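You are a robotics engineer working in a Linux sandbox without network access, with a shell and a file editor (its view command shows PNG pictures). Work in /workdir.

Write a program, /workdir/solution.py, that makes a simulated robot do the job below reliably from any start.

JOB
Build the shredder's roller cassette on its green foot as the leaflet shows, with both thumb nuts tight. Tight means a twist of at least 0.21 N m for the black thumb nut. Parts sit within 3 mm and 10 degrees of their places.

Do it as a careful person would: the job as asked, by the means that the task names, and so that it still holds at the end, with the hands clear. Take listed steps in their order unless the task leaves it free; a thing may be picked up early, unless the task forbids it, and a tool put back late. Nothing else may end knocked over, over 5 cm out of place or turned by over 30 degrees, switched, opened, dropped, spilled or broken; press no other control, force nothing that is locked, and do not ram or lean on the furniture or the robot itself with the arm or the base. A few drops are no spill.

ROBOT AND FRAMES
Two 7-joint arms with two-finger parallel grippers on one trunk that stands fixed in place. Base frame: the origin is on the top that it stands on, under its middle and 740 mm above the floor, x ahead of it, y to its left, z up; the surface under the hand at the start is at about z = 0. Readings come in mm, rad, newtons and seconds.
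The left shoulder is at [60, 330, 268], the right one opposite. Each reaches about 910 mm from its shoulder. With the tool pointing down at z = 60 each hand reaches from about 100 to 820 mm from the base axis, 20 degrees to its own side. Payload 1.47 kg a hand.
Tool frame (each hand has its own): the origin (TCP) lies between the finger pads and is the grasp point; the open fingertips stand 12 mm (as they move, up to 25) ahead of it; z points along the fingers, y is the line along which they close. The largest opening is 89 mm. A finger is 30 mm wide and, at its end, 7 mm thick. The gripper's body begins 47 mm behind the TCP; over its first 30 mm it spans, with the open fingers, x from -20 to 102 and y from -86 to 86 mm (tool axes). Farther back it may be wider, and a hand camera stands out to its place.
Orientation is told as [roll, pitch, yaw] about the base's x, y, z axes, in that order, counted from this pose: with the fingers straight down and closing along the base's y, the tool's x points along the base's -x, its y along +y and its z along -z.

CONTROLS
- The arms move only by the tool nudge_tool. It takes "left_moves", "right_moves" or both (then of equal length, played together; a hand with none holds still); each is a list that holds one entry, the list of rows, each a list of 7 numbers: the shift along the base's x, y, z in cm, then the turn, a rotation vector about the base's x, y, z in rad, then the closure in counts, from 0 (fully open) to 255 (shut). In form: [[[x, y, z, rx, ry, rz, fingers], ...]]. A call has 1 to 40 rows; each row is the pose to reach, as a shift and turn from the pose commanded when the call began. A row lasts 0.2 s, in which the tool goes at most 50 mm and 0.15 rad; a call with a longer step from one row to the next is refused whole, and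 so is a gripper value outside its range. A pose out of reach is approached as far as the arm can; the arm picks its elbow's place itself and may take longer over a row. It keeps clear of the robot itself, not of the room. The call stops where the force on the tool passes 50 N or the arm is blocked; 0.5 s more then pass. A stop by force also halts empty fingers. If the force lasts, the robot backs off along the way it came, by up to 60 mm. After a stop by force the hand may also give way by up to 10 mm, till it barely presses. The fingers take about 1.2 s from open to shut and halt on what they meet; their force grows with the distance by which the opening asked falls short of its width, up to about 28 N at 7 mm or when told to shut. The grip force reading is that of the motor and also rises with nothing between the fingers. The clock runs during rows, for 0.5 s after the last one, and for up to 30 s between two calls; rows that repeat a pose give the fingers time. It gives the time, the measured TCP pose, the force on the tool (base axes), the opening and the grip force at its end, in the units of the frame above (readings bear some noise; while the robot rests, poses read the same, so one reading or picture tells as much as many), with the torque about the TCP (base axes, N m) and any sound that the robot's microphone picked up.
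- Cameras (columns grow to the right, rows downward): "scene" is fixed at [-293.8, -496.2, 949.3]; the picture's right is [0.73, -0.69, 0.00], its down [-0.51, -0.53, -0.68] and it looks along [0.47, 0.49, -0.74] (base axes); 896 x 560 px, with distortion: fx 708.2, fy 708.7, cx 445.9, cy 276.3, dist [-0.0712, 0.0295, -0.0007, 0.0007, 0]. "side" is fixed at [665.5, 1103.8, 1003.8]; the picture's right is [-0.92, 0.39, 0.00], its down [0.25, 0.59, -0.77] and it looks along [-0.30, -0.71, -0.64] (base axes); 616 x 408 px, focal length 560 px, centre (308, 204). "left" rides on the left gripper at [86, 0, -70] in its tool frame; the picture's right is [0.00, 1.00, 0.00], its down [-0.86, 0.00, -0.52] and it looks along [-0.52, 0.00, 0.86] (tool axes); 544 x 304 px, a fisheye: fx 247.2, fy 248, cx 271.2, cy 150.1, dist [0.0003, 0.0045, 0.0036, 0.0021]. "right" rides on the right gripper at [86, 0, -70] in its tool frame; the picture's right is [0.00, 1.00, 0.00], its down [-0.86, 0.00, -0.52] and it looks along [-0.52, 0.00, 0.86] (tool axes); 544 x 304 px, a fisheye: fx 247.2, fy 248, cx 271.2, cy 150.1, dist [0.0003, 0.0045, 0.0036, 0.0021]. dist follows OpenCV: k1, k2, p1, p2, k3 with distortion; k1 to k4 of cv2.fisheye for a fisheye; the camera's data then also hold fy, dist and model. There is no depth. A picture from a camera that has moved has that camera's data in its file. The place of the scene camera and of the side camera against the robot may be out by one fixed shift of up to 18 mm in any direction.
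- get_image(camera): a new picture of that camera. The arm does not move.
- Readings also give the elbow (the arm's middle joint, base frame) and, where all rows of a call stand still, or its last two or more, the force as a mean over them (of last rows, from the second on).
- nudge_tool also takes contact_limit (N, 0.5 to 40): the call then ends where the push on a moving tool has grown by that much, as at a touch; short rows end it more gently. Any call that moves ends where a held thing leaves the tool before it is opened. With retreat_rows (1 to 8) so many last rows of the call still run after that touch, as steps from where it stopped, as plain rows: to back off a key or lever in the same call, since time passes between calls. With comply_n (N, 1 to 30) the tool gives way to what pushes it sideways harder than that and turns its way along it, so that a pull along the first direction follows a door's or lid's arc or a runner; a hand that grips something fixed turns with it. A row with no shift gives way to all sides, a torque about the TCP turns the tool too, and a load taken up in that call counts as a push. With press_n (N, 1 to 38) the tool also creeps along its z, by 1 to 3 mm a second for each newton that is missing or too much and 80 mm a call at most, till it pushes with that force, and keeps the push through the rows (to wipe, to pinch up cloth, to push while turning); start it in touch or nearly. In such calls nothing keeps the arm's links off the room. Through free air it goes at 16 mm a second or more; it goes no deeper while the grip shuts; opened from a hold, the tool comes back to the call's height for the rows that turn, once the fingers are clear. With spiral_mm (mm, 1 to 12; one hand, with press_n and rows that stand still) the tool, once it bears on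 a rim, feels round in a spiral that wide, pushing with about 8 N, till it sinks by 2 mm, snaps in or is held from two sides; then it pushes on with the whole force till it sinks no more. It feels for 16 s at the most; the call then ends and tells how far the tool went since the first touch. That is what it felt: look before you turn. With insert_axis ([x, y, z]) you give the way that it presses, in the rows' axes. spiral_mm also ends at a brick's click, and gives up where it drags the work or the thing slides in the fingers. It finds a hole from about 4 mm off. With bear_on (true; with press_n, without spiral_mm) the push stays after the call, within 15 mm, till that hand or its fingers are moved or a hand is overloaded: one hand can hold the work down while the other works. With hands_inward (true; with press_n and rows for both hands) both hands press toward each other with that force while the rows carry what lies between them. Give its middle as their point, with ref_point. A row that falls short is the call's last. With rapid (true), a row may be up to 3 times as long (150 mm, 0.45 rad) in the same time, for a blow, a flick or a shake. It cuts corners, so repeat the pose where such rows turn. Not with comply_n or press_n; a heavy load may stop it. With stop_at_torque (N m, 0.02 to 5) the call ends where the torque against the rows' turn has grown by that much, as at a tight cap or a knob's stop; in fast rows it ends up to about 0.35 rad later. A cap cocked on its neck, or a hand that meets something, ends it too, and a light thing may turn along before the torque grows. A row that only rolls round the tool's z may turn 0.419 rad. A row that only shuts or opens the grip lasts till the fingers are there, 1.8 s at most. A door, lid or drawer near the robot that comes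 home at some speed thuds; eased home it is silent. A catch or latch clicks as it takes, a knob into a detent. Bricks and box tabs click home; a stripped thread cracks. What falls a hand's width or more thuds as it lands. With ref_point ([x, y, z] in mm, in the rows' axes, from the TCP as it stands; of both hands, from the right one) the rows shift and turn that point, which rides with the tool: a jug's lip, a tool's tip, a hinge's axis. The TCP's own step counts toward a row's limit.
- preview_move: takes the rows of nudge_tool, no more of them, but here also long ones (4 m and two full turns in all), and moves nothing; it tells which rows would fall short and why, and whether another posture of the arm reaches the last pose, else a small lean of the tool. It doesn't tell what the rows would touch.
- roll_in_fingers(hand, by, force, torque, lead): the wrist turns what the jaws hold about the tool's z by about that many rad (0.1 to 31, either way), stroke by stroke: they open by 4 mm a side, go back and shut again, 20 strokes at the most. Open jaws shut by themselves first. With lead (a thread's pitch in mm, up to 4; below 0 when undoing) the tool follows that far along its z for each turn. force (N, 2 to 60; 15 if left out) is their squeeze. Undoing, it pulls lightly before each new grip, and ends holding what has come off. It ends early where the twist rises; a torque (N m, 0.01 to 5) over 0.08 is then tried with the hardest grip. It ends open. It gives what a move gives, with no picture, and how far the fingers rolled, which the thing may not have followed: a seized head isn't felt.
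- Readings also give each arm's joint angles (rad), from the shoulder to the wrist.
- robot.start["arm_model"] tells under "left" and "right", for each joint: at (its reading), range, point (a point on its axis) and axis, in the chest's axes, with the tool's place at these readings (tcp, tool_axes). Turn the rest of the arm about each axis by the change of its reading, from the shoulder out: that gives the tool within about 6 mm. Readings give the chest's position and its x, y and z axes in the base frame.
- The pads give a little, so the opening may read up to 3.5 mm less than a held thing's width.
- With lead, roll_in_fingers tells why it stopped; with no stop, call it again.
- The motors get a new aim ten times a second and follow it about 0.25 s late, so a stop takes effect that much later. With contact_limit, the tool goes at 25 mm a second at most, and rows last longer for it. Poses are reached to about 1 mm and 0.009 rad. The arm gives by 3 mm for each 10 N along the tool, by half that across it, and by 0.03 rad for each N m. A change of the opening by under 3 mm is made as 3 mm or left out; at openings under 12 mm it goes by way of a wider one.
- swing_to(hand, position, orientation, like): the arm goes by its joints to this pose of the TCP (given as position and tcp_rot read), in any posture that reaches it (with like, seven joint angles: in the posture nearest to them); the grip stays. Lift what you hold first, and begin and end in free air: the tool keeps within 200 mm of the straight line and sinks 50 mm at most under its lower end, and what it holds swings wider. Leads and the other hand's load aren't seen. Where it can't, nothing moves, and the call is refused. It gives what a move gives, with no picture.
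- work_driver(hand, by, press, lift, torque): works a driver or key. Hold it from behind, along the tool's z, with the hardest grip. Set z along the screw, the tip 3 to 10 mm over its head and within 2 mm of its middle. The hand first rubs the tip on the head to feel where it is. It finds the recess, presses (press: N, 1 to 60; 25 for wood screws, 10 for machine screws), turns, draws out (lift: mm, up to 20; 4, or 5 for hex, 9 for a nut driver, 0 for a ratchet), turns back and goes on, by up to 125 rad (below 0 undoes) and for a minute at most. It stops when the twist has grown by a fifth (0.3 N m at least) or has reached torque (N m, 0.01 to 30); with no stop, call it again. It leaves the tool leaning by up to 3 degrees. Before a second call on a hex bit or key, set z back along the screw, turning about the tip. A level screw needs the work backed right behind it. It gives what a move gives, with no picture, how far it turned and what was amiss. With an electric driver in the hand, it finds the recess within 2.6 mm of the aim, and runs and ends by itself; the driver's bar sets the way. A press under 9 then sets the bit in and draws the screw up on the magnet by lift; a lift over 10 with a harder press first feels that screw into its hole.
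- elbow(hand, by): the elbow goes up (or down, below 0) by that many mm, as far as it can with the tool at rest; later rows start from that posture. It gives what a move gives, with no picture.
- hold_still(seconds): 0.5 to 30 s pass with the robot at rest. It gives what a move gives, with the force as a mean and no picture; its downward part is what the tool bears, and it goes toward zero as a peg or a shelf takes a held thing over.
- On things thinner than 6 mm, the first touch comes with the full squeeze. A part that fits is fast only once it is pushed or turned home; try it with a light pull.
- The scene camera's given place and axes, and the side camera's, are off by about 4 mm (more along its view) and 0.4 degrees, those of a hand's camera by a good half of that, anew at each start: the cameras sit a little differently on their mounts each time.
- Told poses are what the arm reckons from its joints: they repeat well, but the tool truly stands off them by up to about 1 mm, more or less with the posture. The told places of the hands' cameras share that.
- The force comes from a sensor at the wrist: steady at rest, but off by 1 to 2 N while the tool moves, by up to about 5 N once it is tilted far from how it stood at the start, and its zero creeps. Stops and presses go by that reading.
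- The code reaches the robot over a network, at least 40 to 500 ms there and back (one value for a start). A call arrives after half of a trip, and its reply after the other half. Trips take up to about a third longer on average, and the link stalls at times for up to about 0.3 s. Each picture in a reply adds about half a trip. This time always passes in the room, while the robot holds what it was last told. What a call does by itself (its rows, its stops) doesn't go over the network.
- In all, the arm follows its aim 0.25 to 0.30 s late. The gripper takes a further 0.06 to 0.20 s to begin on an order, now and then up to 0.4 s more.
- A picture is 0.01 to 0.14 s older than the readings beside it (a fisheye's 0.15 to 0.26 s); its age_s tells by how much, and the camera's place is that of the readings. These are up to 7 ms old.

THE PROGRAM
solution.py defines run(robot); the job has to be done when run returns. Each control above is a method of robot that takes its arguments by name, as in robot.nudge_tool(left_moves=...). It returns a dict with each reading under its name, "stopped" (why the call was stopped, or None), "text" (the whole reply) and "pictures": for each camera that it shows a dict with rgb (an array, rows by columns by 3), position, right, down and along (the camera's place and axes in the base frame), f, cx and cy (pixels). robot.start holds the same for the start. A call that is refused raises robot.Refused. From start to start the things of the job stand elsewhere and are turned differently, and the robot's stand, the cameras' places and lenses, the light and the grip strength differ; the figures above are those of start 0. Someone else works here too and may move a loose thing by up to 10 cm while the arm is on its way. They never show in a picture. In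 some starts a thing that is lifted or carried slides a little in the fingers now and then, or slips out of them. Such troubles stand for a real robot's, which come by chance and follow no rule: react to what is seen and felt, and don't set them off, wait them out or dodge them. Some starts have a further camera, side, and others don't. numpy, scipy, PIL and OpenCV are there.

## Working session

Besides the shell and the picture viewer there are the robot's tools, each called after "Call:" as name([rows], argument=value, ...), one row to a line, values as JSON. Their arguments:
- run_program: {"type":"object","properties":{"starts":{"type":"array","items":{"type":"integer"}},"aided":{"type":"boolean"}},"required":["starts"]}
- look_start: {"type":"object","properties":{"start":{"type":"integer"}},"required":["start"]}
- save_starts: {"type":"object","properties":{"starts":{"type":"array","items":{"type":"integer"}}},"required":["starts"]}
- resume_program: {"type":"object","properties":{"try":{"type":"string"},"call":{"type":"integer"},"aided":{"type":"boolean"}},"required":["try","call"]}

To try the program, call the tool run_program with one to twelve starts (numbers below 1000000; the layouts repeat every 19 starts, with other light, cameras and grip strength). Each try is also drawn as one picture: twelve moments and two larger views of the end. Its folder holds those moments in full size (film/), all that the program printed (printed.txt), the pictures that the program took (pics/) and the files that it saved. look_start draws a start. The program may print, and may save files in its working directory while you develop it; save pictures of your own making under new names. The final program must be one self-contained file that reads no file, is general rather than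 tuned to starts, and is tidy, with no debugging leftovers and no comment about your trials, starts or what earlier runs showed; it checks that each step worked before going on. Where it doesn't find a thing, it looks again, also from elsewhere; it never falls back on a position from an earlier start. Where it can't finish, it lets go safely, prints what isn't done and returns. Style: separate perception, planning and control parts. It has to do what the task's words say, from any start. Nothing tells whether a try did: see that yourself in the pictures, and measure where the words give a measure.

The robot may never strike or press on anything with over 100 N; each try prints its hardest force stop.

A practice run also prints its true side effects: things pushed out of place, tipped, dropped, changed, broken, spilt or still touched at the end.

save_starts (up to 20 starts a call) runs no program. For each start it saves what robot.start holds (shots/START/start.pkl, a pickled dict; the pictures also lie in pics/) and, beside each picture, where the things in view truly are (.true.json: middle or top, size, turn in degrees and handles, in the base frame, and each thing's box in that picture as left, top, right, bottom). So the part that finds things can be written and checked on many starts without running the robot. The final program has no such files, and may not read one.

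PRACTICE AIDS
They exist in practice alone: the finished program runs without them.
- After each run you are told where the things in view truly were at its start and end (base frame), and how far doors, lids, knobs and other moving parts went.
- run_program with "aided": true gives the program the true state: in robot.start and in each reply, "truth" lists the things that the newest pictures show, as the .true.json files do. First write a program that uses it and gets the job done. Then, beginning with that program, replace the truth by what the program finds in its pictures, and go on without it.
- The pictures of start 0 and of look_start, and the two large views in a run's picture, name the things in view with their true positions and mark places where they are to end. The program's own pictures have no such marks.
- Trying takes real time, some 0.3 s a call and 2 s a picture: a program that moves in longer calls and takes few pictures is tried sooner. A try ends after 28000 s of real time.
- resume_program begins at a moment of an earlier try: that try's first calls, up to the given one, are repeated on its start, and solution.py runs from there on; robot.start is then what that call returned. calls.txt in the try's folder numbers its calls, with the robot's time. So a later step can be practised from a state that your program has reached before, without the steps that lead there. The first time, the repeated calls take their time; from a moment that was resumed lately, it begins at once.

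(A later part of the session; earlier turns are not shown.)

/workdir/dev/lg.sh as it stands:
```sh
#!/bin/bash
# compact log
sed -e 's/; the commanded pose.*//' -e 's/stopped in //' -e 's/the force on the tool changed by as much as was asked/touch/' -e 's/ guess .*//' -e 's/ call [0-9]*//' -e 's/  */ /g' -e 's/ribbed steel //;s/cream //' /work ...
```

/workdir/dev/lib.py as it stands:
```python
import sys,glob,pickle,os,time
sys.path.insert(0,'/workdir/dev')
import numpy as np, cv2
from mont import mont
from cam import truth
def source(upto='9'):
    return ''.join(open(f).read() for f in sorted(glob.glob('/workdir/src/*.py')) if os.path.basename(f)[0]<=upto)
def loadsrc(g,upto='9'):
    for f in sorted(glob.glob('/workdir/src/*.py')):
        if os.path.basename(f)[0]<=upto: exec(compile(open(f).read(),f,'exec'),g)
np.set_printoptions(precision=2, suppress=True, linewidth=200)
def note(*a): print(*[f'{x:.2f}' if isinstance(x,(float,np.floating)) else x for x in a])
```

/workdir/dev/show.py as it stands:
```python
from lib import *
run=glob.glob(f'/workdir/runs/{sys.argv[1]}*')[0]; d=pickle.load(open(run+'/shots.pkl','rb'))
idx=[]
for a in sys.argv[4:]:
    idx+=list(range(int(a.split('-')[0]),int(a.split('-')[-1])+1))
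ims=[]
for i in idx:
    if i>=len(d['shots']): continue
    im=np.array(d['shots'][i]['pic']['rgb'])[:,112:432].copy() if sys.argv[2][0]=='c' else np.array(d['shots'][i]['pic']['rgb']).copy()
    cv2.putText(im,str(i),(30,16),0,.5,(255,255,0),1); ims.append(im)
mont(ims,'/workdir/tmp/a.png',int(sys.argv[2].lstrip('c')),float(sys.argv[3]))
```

```bash
cd /workdir && dev/lg.sh 022_start4 1300; echo; echo; dev/lg.sh 022_start2 800 | grep -E "PRINT|NOT|SLID|gauge"; cd dev; python3 show.py 022_start2 c6 0.9 25-27 57-58 67-69 74-75; cp ../tmp/a.png ../tmp/b.png;  python3 show.py 022_start4 c6 0.9 27-38
```

```text
 pic 0 left|#1|#2|#3|#4|#5| parked right 55 380|#6|#7|#8|#9|#10|#11|gauge left [330.24 50.51] -0.01 [-0.5 0.32 -2.15 -0.09 -0.62 -0.61] 0.86| parked left 55 380|#12|#13|#14|#15|#16|#17|#18|#19|#20|#21|#22|#23|gauge right [330.92 50.42] 0.05 [-0.69 2. -3.05 -0.4 0.02 0.08] 0.89
STEP gear 22 18 125.70| preview right hand would fall short: row 8, 9 (row 8: the arm would meet the other arm; short by 22.0 mm and 0.157 rad; another posture of the arm reaches the last pose)| unreachable right [238.62 254.69 24.29 -1.95 0. ]| preview right hand would fall short: row 12, 13, 14 (row 12: the arm would meet the other arm; short by 10.0 mm and 0.052 rad; another posture of the arm reaches the last pose)| unreachable right [238.62 254.69 24.29 -2.3 0. ]|#24| truth gear [239.0, 254.0, 6.0] 128.00 0 tcp [238.4 254.6 85.7]| closer [239.37 253.72 0. 0.14 0. 0. ] [239.37 253.72 24.29 -2.65 0. ] 64 6.08| grip 47.9 22.1 [ 0.13 0.58 -0.09 0. 0.01]|#25| truth gear [331.0, 72.0, 139.0] -150.00 0 tcp [330.8 72.4 156.9]| in hand 0.67 [ 1.63 0.81 0.01 -0.21 -0.04]| lowered False 53.10 52.80 [ 0. 0. -0.3] [-0.97 -0.08 0.3 -0. -0. ]|#26| truth gear [330.0, 72.0, 24.0] -150.00 0 tcp [330.2 72.8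 174.8]| on pins 0.81 0.88 [-0.36 -0.18 0.51 0. 0. 0. ]
STEP gear -22 18 159.40| preview right hand would fall short: row 8, 9, 10, 11, 12 (row 8: the arm would meet the other arm; short by 15.0 mm and 0.14 rad; no clear posture reaches the last pose from here; it does with the tool turned by [0.244, -0.087, 0.0] rad about the base axes)| unreachable right [146.05 210.43 24.29 -3.46 0. ]| preview right hand would fall short: row 7, 8, 9, 10, 11 (row 7: the arm would meet the other arm; short by 13.0 mm and 0.105 rad; no clear posture reaches the last pose from here; it does with the tool turned by [0.262, 0.017, 0.0] rad about the base axes)| unreachable right [146.05 210.43 24.29 -3.11 0. ]| preview right hand would fall short: row 10, 11, 12, 13, 14 (row 10: the arm would meet the other arm; short by 12.0 mm and 0.122 rad; no clear posture reaches the last pose from here; it does with the tool turned by [0.209, -0.157, 0.0] rad about the base axes)| unreachable right [146.05 210.43 24.29 -3.8 0. ]| preview right hand would fall short: row 10, 11, 12, 13, 14, 15, 16, 17 (row 10: the arm would meet the other arm; short by 15.0 mm and 0.087 rad; no clear posture reaches the last pose from here; it does with the tool turned by [-0.017, 0.262, 0.0] rad about the base| unreachable right [146.05 210.43 24.29 0.04 0. ]| preview right hand w
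STEP gear -22 18 189.70|#28|#29|#30|#31|#32|#33| truth gear [310.0, 230.0, 6.0] 8.00 0 tcp [308.6 229.2 85.8]| closer [309.31 230.48 0. 0.14 0. 0. ] [309.31 230.48 24.29 2.58 0. ] 64 0.71| grip 47.9 22.6 [ 0.69 0.32 0.11 0. -0. ]| stop 125 row 12 (left hand): the held thing left the tool|PRINT Trying again: the left hand did not get where it was sent (row 12 (left hand): the held thing left the tool
STEP gear -22 18 232.30|#34|#35|#36|#37|#38|PRINT Trying again: no gear can be reached.|PRINT Not done: the gear could not be seated.|PRINT sim 258 s, real 222 s, cpu 45 s, 143 calls, 39 pics|


 pic 0 left|#1|#2|#3|#4|#5| parked right 55 290|#6|#7|#8|#9|#10|#11|gauge left [280.74 100.22] -0.16 [ 0.37 -0.88 -2.07 0.04 -0.51 -0.1 ] 0.84| parked left 55 380|#12|#13|#14|#15|#16|#17|#18|#19|#20|#21|#22|gauge right [280.57 100.56] -0.29 [ 0.2 2.01 -0.53 -0.51 0.15 0.06] 0.88
STEP gear 22 18 114.00| parked right 55 290|#23| truth gear [192.0, 532.0, 6.0] -143.00 0 tcp [190.8 534.2 86.1]| closer [192.76 533.12 0. -0.4 0. 0. ] [192.76 533.12 24.29 4.13 0. ] 64 0.09| stop 74 row 10 (left hand): touch|PRINT Trying again: the fingers met something on their way down to the gear.
STEP gear 22 18 137.50|#24|#25|PRINT Trying again: the gear is no longer where it was.
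STEP ring 22 39 265.60| parked right 55 290|#36| truth ring [401.0, 499.0, 6.0] -55.00 0 tcp [402.8 499.6 85.7]| closer [401.28 499.31 0. 0.12 0. 0. ] [401.28 499.31 23.22 4.31 0. ] 71 0.10| grip 55.2 26.3 [ 0.32 -0.21 -0.22 -0.01 0. ]|#37| truth ring [280.0, 122.0, 138.0] 148.00 1 tcp [280.9 122.4 155.9]| in hand 0.56 [ 1.19 -0.14 0.01 8.87 -0.21]| stop 153 row 19 (left hand): touch| lowered True 91.80 54.00 [ 0.1 0.7 -1.5] [-0.31 -0.29 37.8 0. 0. ]|#38| truth ring [280.0, 122.0, 97.0] 141.00 3 tcp [281.1 122.1 175.2]| on pins 0.58 1.00 [ 0.01 -0.01 52.64 -0. 0. 0. ]|NOT SEATED 52.64
STEP ring -22 50 329.80|#42| truth ring [394.0, 412.0, 6.0] 90.00 0 tcp [394.5 411.5 84.9]| closer [394.84 412.03 0. 0.47 0. 0. ] [394.84 412.03 23.22 3.35 0. ] 71 0.09| grip 55.2 25.8 [ 0.86 0.07 0.28 -0. -0. ]|#43| truth ring [280.0, 78.0, 132.0] -19.00 1 tcp [280.2 77.6 157. ]| in hand 0.24 [-1.38 0.04 0. 9.21 -0.21]| SLID 0.62 [ 1.32 -0.16 -7.5 8.74 -0.35]| stop 181 row 20 (left hand): touch| lowered True 90.30 51.50 [ 0.2 1.1 -1.5] [ 0.2 -0.05 38.8 -0. 0. ]|#44| truth ring [280.0, 78.0, 56.0] -21.00 0 tcp [279.5 76.1 175.2]| on pins 0.68 0.97 [ 0.02 -0. -1.57 -0. 0. 0. ]
STEP ring 22 61 394.60|#48| truth ring [348.0, 302.0, 6.0] 157.00 0 tcp [348.7 302. 85.1]| closer [348.09 301.77 0. -0.39 0. 0. ] [348.09 301.77 23.22 3.8 0. ] 71 0.10| grip 54.8 25.6 [ 0.01 -0.37 0.28 0. 0. ]|#49| truth ring [280.0, 122.0, 139.0] 29.00 0 tcp [280.7 122.3 156.5]| in hand 0.56 [ 1.33 -0.22 0. 9.31 -0.13]| stop 209 row 19 (left hand): touch| lowered True 91.50 62.50 [-0.2 0.7 -1.7] [-0.04 -0.24 29. -0. -0. ]|#50| truth ring [280.0, 122.0, 97.0] 22.00 3 tcp [281.7 122.5 175.2]| on pins 0.64 1.00 [ 0.13 -0.04 30.98 0. 0. 0. ]|NOT SEATED 30.98
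STEP spacer -22 61 424.70| parked left 55 380|#51| truth blue spacer [228.0, -161.0, 6.0] -35.00 0 tcp [ 228.5 -161.1 88.1]| closer [ 228.37 -160.49 0. -0. 0. 0. ] [ 228.37 -160.49 26.17 -2.36 0. ] 45 0.15| grip 29.6 24.3 [-0.17 0.39 0.03 0. 0. ]|#52| truth blue spacer [280.0, 78.0, 138.0] 9.00 0 tcp [279.9 78.8 158.6]| in hand 0.71 [ 1.3 0.7 0. -0. -0.18]| stop 226 row 20 (right hand): touch| lowered True 91.30 62.50 [-0.2 -0.6 0.4] [ 0.03 0.28 28.8 -0. 0. ]|#53| truth blue spacer [280.0, 78.0, 67.0] 6.00 0 tcp [280.2 78.6 175. ]| on pins 0.53 0.38 [-0.06 0.04 -0.24 -0. 0. 0. ]|NOT SEATED None
STEP ring 22 83 534.80| parked right 55 290|#60|#61|PRINT Trying again: the ring is no longer where it was.
STEP ring 22 83 552.40|#62|#63|#64|#65|#66|#67|#68|PRINT Trying again: the ring is no longer where it was.
STEP ring 22 83 582.90|#69|#70|#71|#72|#73|#74|#75|PRINT Trying again: the ring is no longer where it was.|PRINT Not done: the ring could not be seated.|PRINT sim 613 s, real 536 s, cpu 65 s, 310 calls, 76 pics|
```

View /workdir/tmp/b.png

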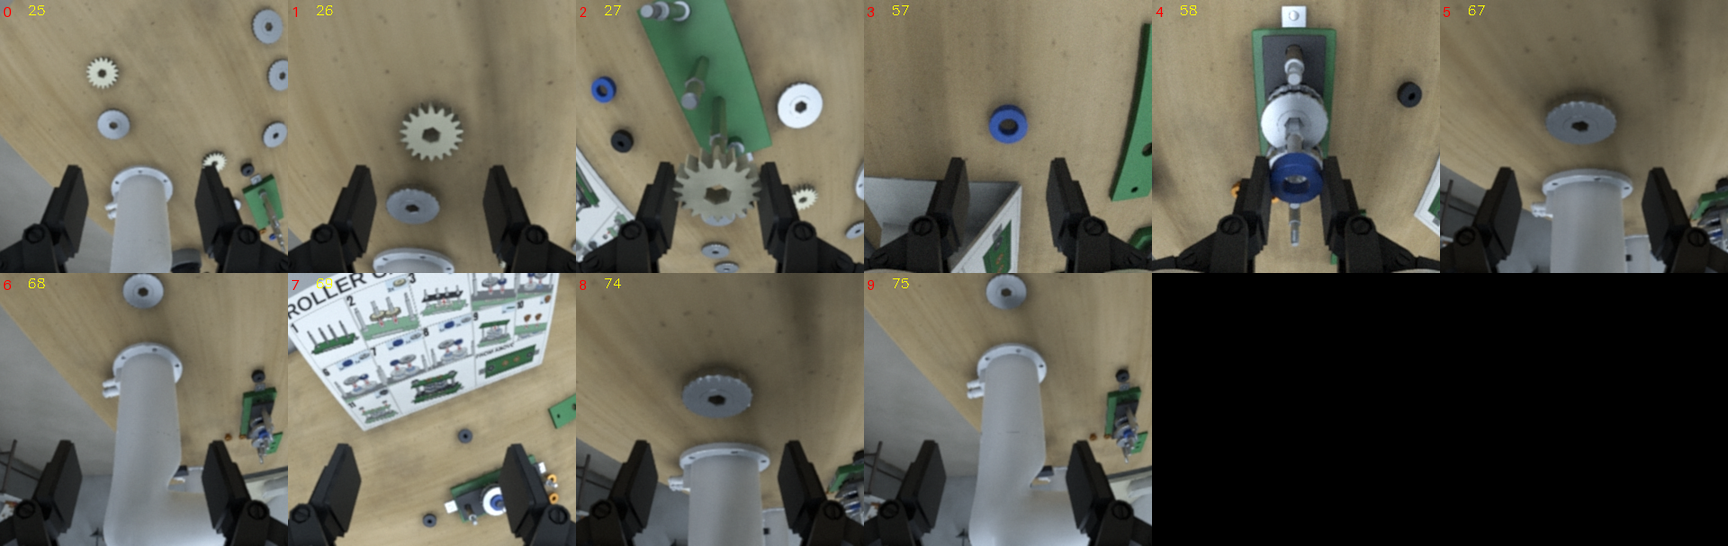

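View /workdir/tmp/a.png

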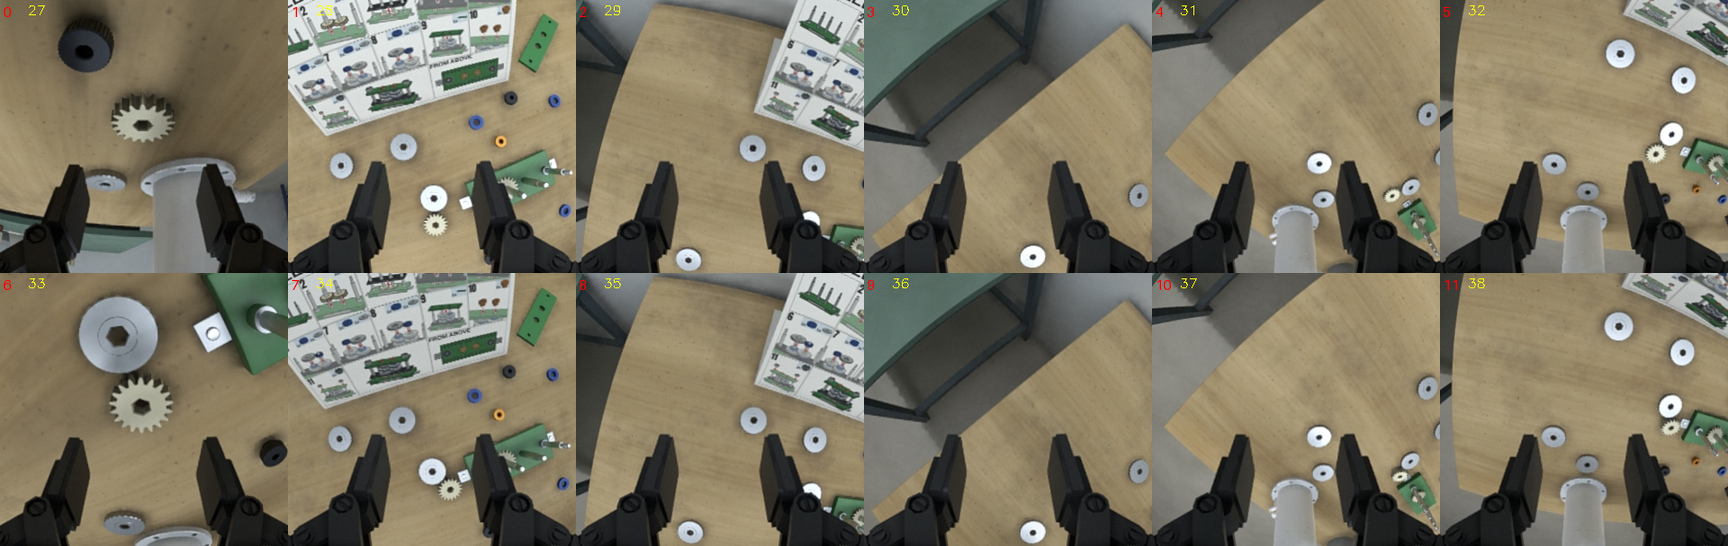

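```bash
cd /workdir && wc -l src/* && cat src/0_head.py src/1_picture.py
```

```text
  138 src/0_head.py
  120 src/1_picture.py
  156 src/2_fit.py
  201 src/3_find.py
  162 src/4_plan.py
  135 src/5_control.py
  305 src/6_job.py
 1217 total
"""Builds the shredder's roller cassette on its green foot, as the leaflet shows.

The file has four parts: perception (pictures to poses), planning (poses to grasps and
paths), control (the arms) and the job, which strings them together. Units are mm, rad and N.
"""
import copy
from collections import namedtuple
from dataclasses import dataclass
from functools import cache, cached_property, partial
from itertools import product

import cv2
import numpy as np
from scipy.spatial.transform import Rotation

deg = np.radians

# ------------------------------------------------------------------ the parts and the leaflet

UNSEEN, WOOD, BRIGHT, BLACK, BLUE, GREEN, BRONZE, OTHER = range(8)

# width is the size across the jaws; a kind with a length is a flat bar along its own y;
# waist is the height at which the full width begins.
Kind = namedtuple("Kind", "name colour width length height waist bore hexagon")
GEAR = Kind("gear", BRIGHT, 48.4, 0, 12, 0, 13, True)
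RING = Kind("ring", BRIGHT, 55, 0, 11, 0, 13, True)
SPACER = Kind("spacer", BLUE, 29, 0, 11, 0, 15, False)
BUSH = Kind("bush", BRONZE, 24, 0, 18, 9, 11, False)
NUT = Kind("thumb nut", BLACK, 28, 0, 18, 6, 10, False)
COVER = Kind("gear cover", BLACK, 54, 180, 8, 0, 15, False)
PLATE = Kind("end plate", GREEN, 50, 180, 10, 0, 17, False)
FOOT = Kind("foot", GREEN, 78.8, 188.8, 18, 0, 0, False)
DISCS, BARS = (GEAR, RING, SPACER, BUSH, NUT), (COVER, PLATE)

# The foot's frame: x runs away from the label, y to the left as seen from the label's side.
FOOT_HALF = np.array([39.4, 94.4])
FOOT_TOP = 18
SHAFT_Y, SHAFT_TOP = 22, 117.5
POST_Y, POST_TOP = 75, 121
SHOULDER = 95
PINS = [(SHAFT_Y, 4.9, SHAFT_TOP), (POST_Y, 3.9, POST_TOP)]

# A seat: where along the foot a part goes, the height of its underside, and its turn there.
Seat = namedtuple("Seat", "kind y z turn")


def leaflet():
    """The seats in the order of the leaflet's steps."""
    flats = {SHAFT_Y: deg(30), -SHAFT_Y: deg(40)}
    seats = [Seat(GEAR, y, FOOT_TOP, flats[y]) for y in (SHAFT_Y, -SHAFT_Y)]
    seats.append(Seat(COVER, 0, 31, 0))
    for layer in range(5):
        y, z = SHAFT_Y * (-1) ** layer, 39 + RING.height * layer
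        seats += [Seat(RING, y, z, flats[y]), Seat(SPACER, -y, z, 0)]
    seats.append(Seat(PLATE, 0, 96, 0))
    seats += [Seat(BUSH, y, 97, 0) for y in (SHAFT_Y, -SHAFT_Y)]
    return seats + [Seat(NUT, y, 106, 0) for y in (POST_Y, -POST_Y)]


# ------------------------------------------------------------------ the robot and its ways

BASES = {"left": (60.0, 330.0), "right": (60.0, -330.0)}
FULL_OPENING = 88.7
WRIST_LENGTH = 247
TOOL_DOWN = np.diag([-1.0, 1.0, -1.0])
MOUNT_DOUBT = np.array([5, 5, 5, 1, 1, 1])
# The gripper's body and its camera: from and to along the tool's x, half-width, start behind the TCP.
HAND_BLOCKS = [(-22, 22, 52, 47), (-40, 40, 52, 65), (-58, -30, 18, 75), (20, 112, 25, 62), (100, 130, 25, 90)]

# An upright body: its middle, yaw and half-sizes, the radius that rounds it off, and its top.
Body = namedtuple("Body", "x y yaw half_x half_y rounding top")
STAND = [Body(*base, 0, 0, 0, 68, 330) for base in BASES.values()] + [
    Body(0, 0, 0, 0, 0, 50, 125), Body(-15, 0, 0, 90, 28, 0, 125), Body(-100, 0, 0, 100, 0, 30, np.inf)]

STEP, TURN_STEP = 44, 0.135     # the most that a row shifts and turns the hand
CARRY_Z = 165                   # the TCP's height at which the fingers pass over the pins
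LOWEST_OVER_PINS = 77           # the TCP's height at which the gripper's body still clears them
TALL = 290                      # nothing that stands on the bench is taken to be taller
HOVER = 62                      # how far before its grasp the hand looks at a part
TOUCH = 8                       # the push that counts as meeting something
STROKE = 4.8                    # one turn of the wrist on a nut
TIGHT = 0.21                    # N m

# ------------------------------------------------------------------ geometry

# A pose of a hand: the TCP, the yaw, and the tilt about the closing line (camera up is positive).
Pose = namedtuple("Pose", "x y z yaw tilt")
# A place of a thing: x, y and z of its underside, its yaw, and its lean about the base's x and y.
X, Y, Z, YAW, LEAN_X, LEAN_Y = np.eye(6)


def wrap(angle, period=2 * np.pi):
    return (angle + period / 2) % period - period / 2


def heading(angle):
    return np.stack([np.cos(angle), np.sin(angle)], -1)


def apart(first, second, axes=2):
    return np.linalg.norm(np.subtract(first[:axes], second[:axes]))


def tool_axes(pose):
    return TOOL_DOWN @ Rotation.from_euler("yz", [pose[4], pose[3]]).as_matrix().T


def from_tool(points, pose):
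    return points @ tool_axes(pose) + pose[:3]


def to_tool(points, pose):
    return (points - pose[:3]) @ tool_axes(pose).T


def box_distance(points, box):
    """The level distance from points to a box given by its middle, yaw and half-sizes."""
    local = (points - np.array(box[:2])) @ heading(box[2] + np.array([0, np.pi / 2])).T
    return np.linalg.norm(np.maximum(abs(local) - box[3:5], 0), axis=-1)


def body_of(kind, place):
    size = (kind.width / 2, kind.length / 2, 0) if kind.length else (0, 0, kind.width / 2)
    return Body(place[0], place[1], place[3], *size, place[2] + kind.height)


def fingertip(opening):
    """How far ahead of the TCP the fingertips stand at this opening."""
    return np.sqrt(55 ** 2 - (opening / 2 - 8.9) ** 2) - 30.04


def finger_outline(opening):
    """Corners (y, z) of one finger and of its linkage in the tool frame, and their half-widths."""
    y, z = opening / 2, fingertip(opening)
    knee = (55.7 + 0.34 * opening, -36 - 0.36 * opening)
    return [([(y, z), (y + 7, z), (y + 7, z - 12), (y, z - 12)], 16),
            ([(y, z - 9), (y + 13, z - 9), (y + 14, z - 50), (y, z - 50)], 16),
            ([(y + 6, z - 36), (y + 24, z - 38), knee, (knee[0], knee[1] - 16), (20, -60)], 13)]
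# ================================================================== PERCEPTION

class Picture:
    """A colour picture with the model of its camera, placed in the base frame."""

    def __init__(self, data):
        self.smooth = cv2.GaussianBlur(np.asarray(data["rgb"], np.float32), (0, 0), 0.6)
        self.position = np.array(data["position"], float)
        self.axes = Rotation.from_matrix([data["right"], data["down"], data["along"]]).as_matrix()
        self.focal = np.array([data["f"], data.get("fy", data["f"])])
        self.centre = np.array([data["cx"], data["cy"]])
        self.fisheye = data.get("model") == "fisheye"
        self.dist = np.array(data.get("dist", [0, 0]), float)
        self.usable = np.pad(np.ones(np.subtract(self.smooth.shape[:2], 6), np.uint8), 3)

    def remounted(self, error):
        """The same picture from a camera shifted (mm) and turned (0.01 rad) in its own axes."""
        other = copy.copy(self)
        other.position = self.position + error[:3] @ self.axes
        other.axes = Rotation.from_rotvec(error[3:] / 100).as_matrix() @ self.axes
        return other

    def project(self, points):
        local = (points - self.position) @ self.axes.T
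        side = np.hypot(local[..., 0], local[..., 1]) + 1e-9
        angle = np.arctan2(side, local[..., 2])
        if self.fisheye:
            radius = angle * np.polyval([*self.dist[::-1], 1], angle ** 2)
        else:
            radius = np.tan(np.minimum(angle, 1.0))
            radius = radius * np.polyval([self.dist[1], self.dist[0], 1], radius ** 2)
        return self.centre + self.focal * local[..., :2] * (radius / side)[..., None]

    def sample(self, layer, pixels, method=cv2.INTER_LINEAR):
        """Values of a picture-sized layer at these pixels; zero outside the picture."""
        grid = pixels.reshape(len(pixels), -1, 2).astype(np.float32)
        return cv2.remap(layer, grid, None, method).reshape(pixels.shape[:-1] + layer.shape[2:])

    def at(self, layer, points):
        return self.sample(layer, self.project(points), cv2.INTER_NEAREST)

    def hide(self, points):
        """Marks the outline of a convex body as unusable."""
        outline = cv2.convexHull(self.project(points).round().astype(np.int32))
        cv2.fillConvexPoly(self.usable, outline, 0)
        cv2.polylines(self.usable, [outline], True, 0, 3)

    def hide_hand(self, pose, opening):
        """Marks the fingers and the dark corners of the lens as unusable."""
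        rows, columns = np.indices(self.usable.shape)
        self.usable[np.hypot(columns - self.centre[0], rows - self.centre[1]) > 1.05 * self.focal[0]] = 0
        for corners, half in finger_outline(opening):
            for side in (1, -1):
                body = np.array([(x, side * y, z) for y, z in corners for x in (-half, half)])
                self.hide(from_tool(body, pose))

    @cached_property
    def tones(self):
        """Per pixel: redness, blueness and brightness, as logarithms."""
        red, green, blue = np.log(self.smooth + 4).transpose(2, 0, 1)
        return np.dstack([red - green, blue - green, green])

    def wood_tone(self):
        """The tone of the bench top for this camera, from the stretch in front of the robot."""
        grid = ground_grid((100, -700), (600, 700), 10)
        tones = self.at(self.tones, grid)[self.at(self.usable, grid) > 0]
        return np.median(tones[(tones[:, 0] > 0) & (tones[:, 1] < -0.12) & (tones[:, 2] > 4)], axis=0)

    def sort_colours(self, wood):
        """Gives each pixel one of the colours, judged against the bench top's tone."""
        red, blue, light = (self.tones - wood).transpose(2, 0, 1)
        grey = (red < -0.04) & (blue > 0.06)
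        rules = [(UNSEEN, self.usable == 0),
                 (WOOD, (abs(red) < 0.07) & (abs(blue) < 0.11) & (light > -0.9)),
                 (BRONZE, (red > 0.09) & (blue < -0.12)),
                 (BLUE, (red < -0.24) & (blue > 0.52)),
                 (GREEN, (red < -0.3) & (blue < 0.15)),
                 (BLACK, (light < -1.0) | grey & (light < -0.38)),
                 (BRIGHT, grey)]
        self.colours = np.select([rule for _, rule in rules], [name for name, _ in rules], OTHER).astype(np.uint8)

    def share(self, colour, points):
        """Which share of the points that the picture shows has this colour; none if it shows few."""
        colours = self.at(self.colours, points)
        seen = colours[colours != UNSEEN]
        return np.mean(seen == colour) if len(seen) > 0.4 * colours.size else 0.0

    def across(self, points, tangents):
        """The pixels of points on edges, and the picture's directions across those edges."""
        pixels = self.project(points)
        along = self.project(points + 0.1 * tangents) - pixels
        return pixels, along[..., ::-1] * (1, -1) / np.linalg.norm(along, axis=-1, keepdims=True)

    def contrast(self, points, tangents):
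        """From 0 to 1: how clearly the colour changes across each of these edge points."""
        pixels, normals = self.across(points, tangents)
        step = self.sample(self.smooth, pixels + 0.8 * normals) - self.sample(self.smooth, pixels - 0.8 * normals)
        step = np.linalg.norm(step, axis=-1) / (np.linalg.norm(self.sample(self.smooth, pixels), axis=-1) + 60)
        return step / (step + 0.12)

    def nearest_edges(self, points, tangents, reach):
        """Where the picture has an edge near each edge point: pixels, normals and whether it has one."""
        pixels, normals = self.across(points, tangents)
        steps = np.arange(-reach - 1, reach + 1.01, 0.25)
        lines = pixels[:, None] + steps[:, None] * normals[:, None]
        profile = self.sample(self.smooth, lines, cv2.INTER_CUBIC)
        slope = np.linalg.norm(profile[:, 4:] - profile[:, :-4], axis=2)
        before, here, after, steps = slope[:, :-2], slope[:, 1:-1], slope[:, 2:], steps[3:-3]
        merit = here * ((here >= before) & (here > after)) * np.exp(-0.8 * (steps / reach) ** 2)
        best = np.arange(len(pixels)), merit.argmax(1)
        bend = np.minimum(before[best] - 2 * here[best] + after[best], -1e-6)
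        offsets = steps[best[1]] + np.clip(0.125 * (before[best] - after[best]) / bend, -0.25, 0.25)
        return pixels + offsets[:, None] * normals, normals, merit[best] > 4


def ground_grid(low, high, cell, height=0.0):
    x, y = np.meshgrid(np.arange(low[0], high[0], cell), np.arange(low[1], high[1], cell), indexing="ij")
    return np.dstack([x, y, np.full(x.shape, height)])
```

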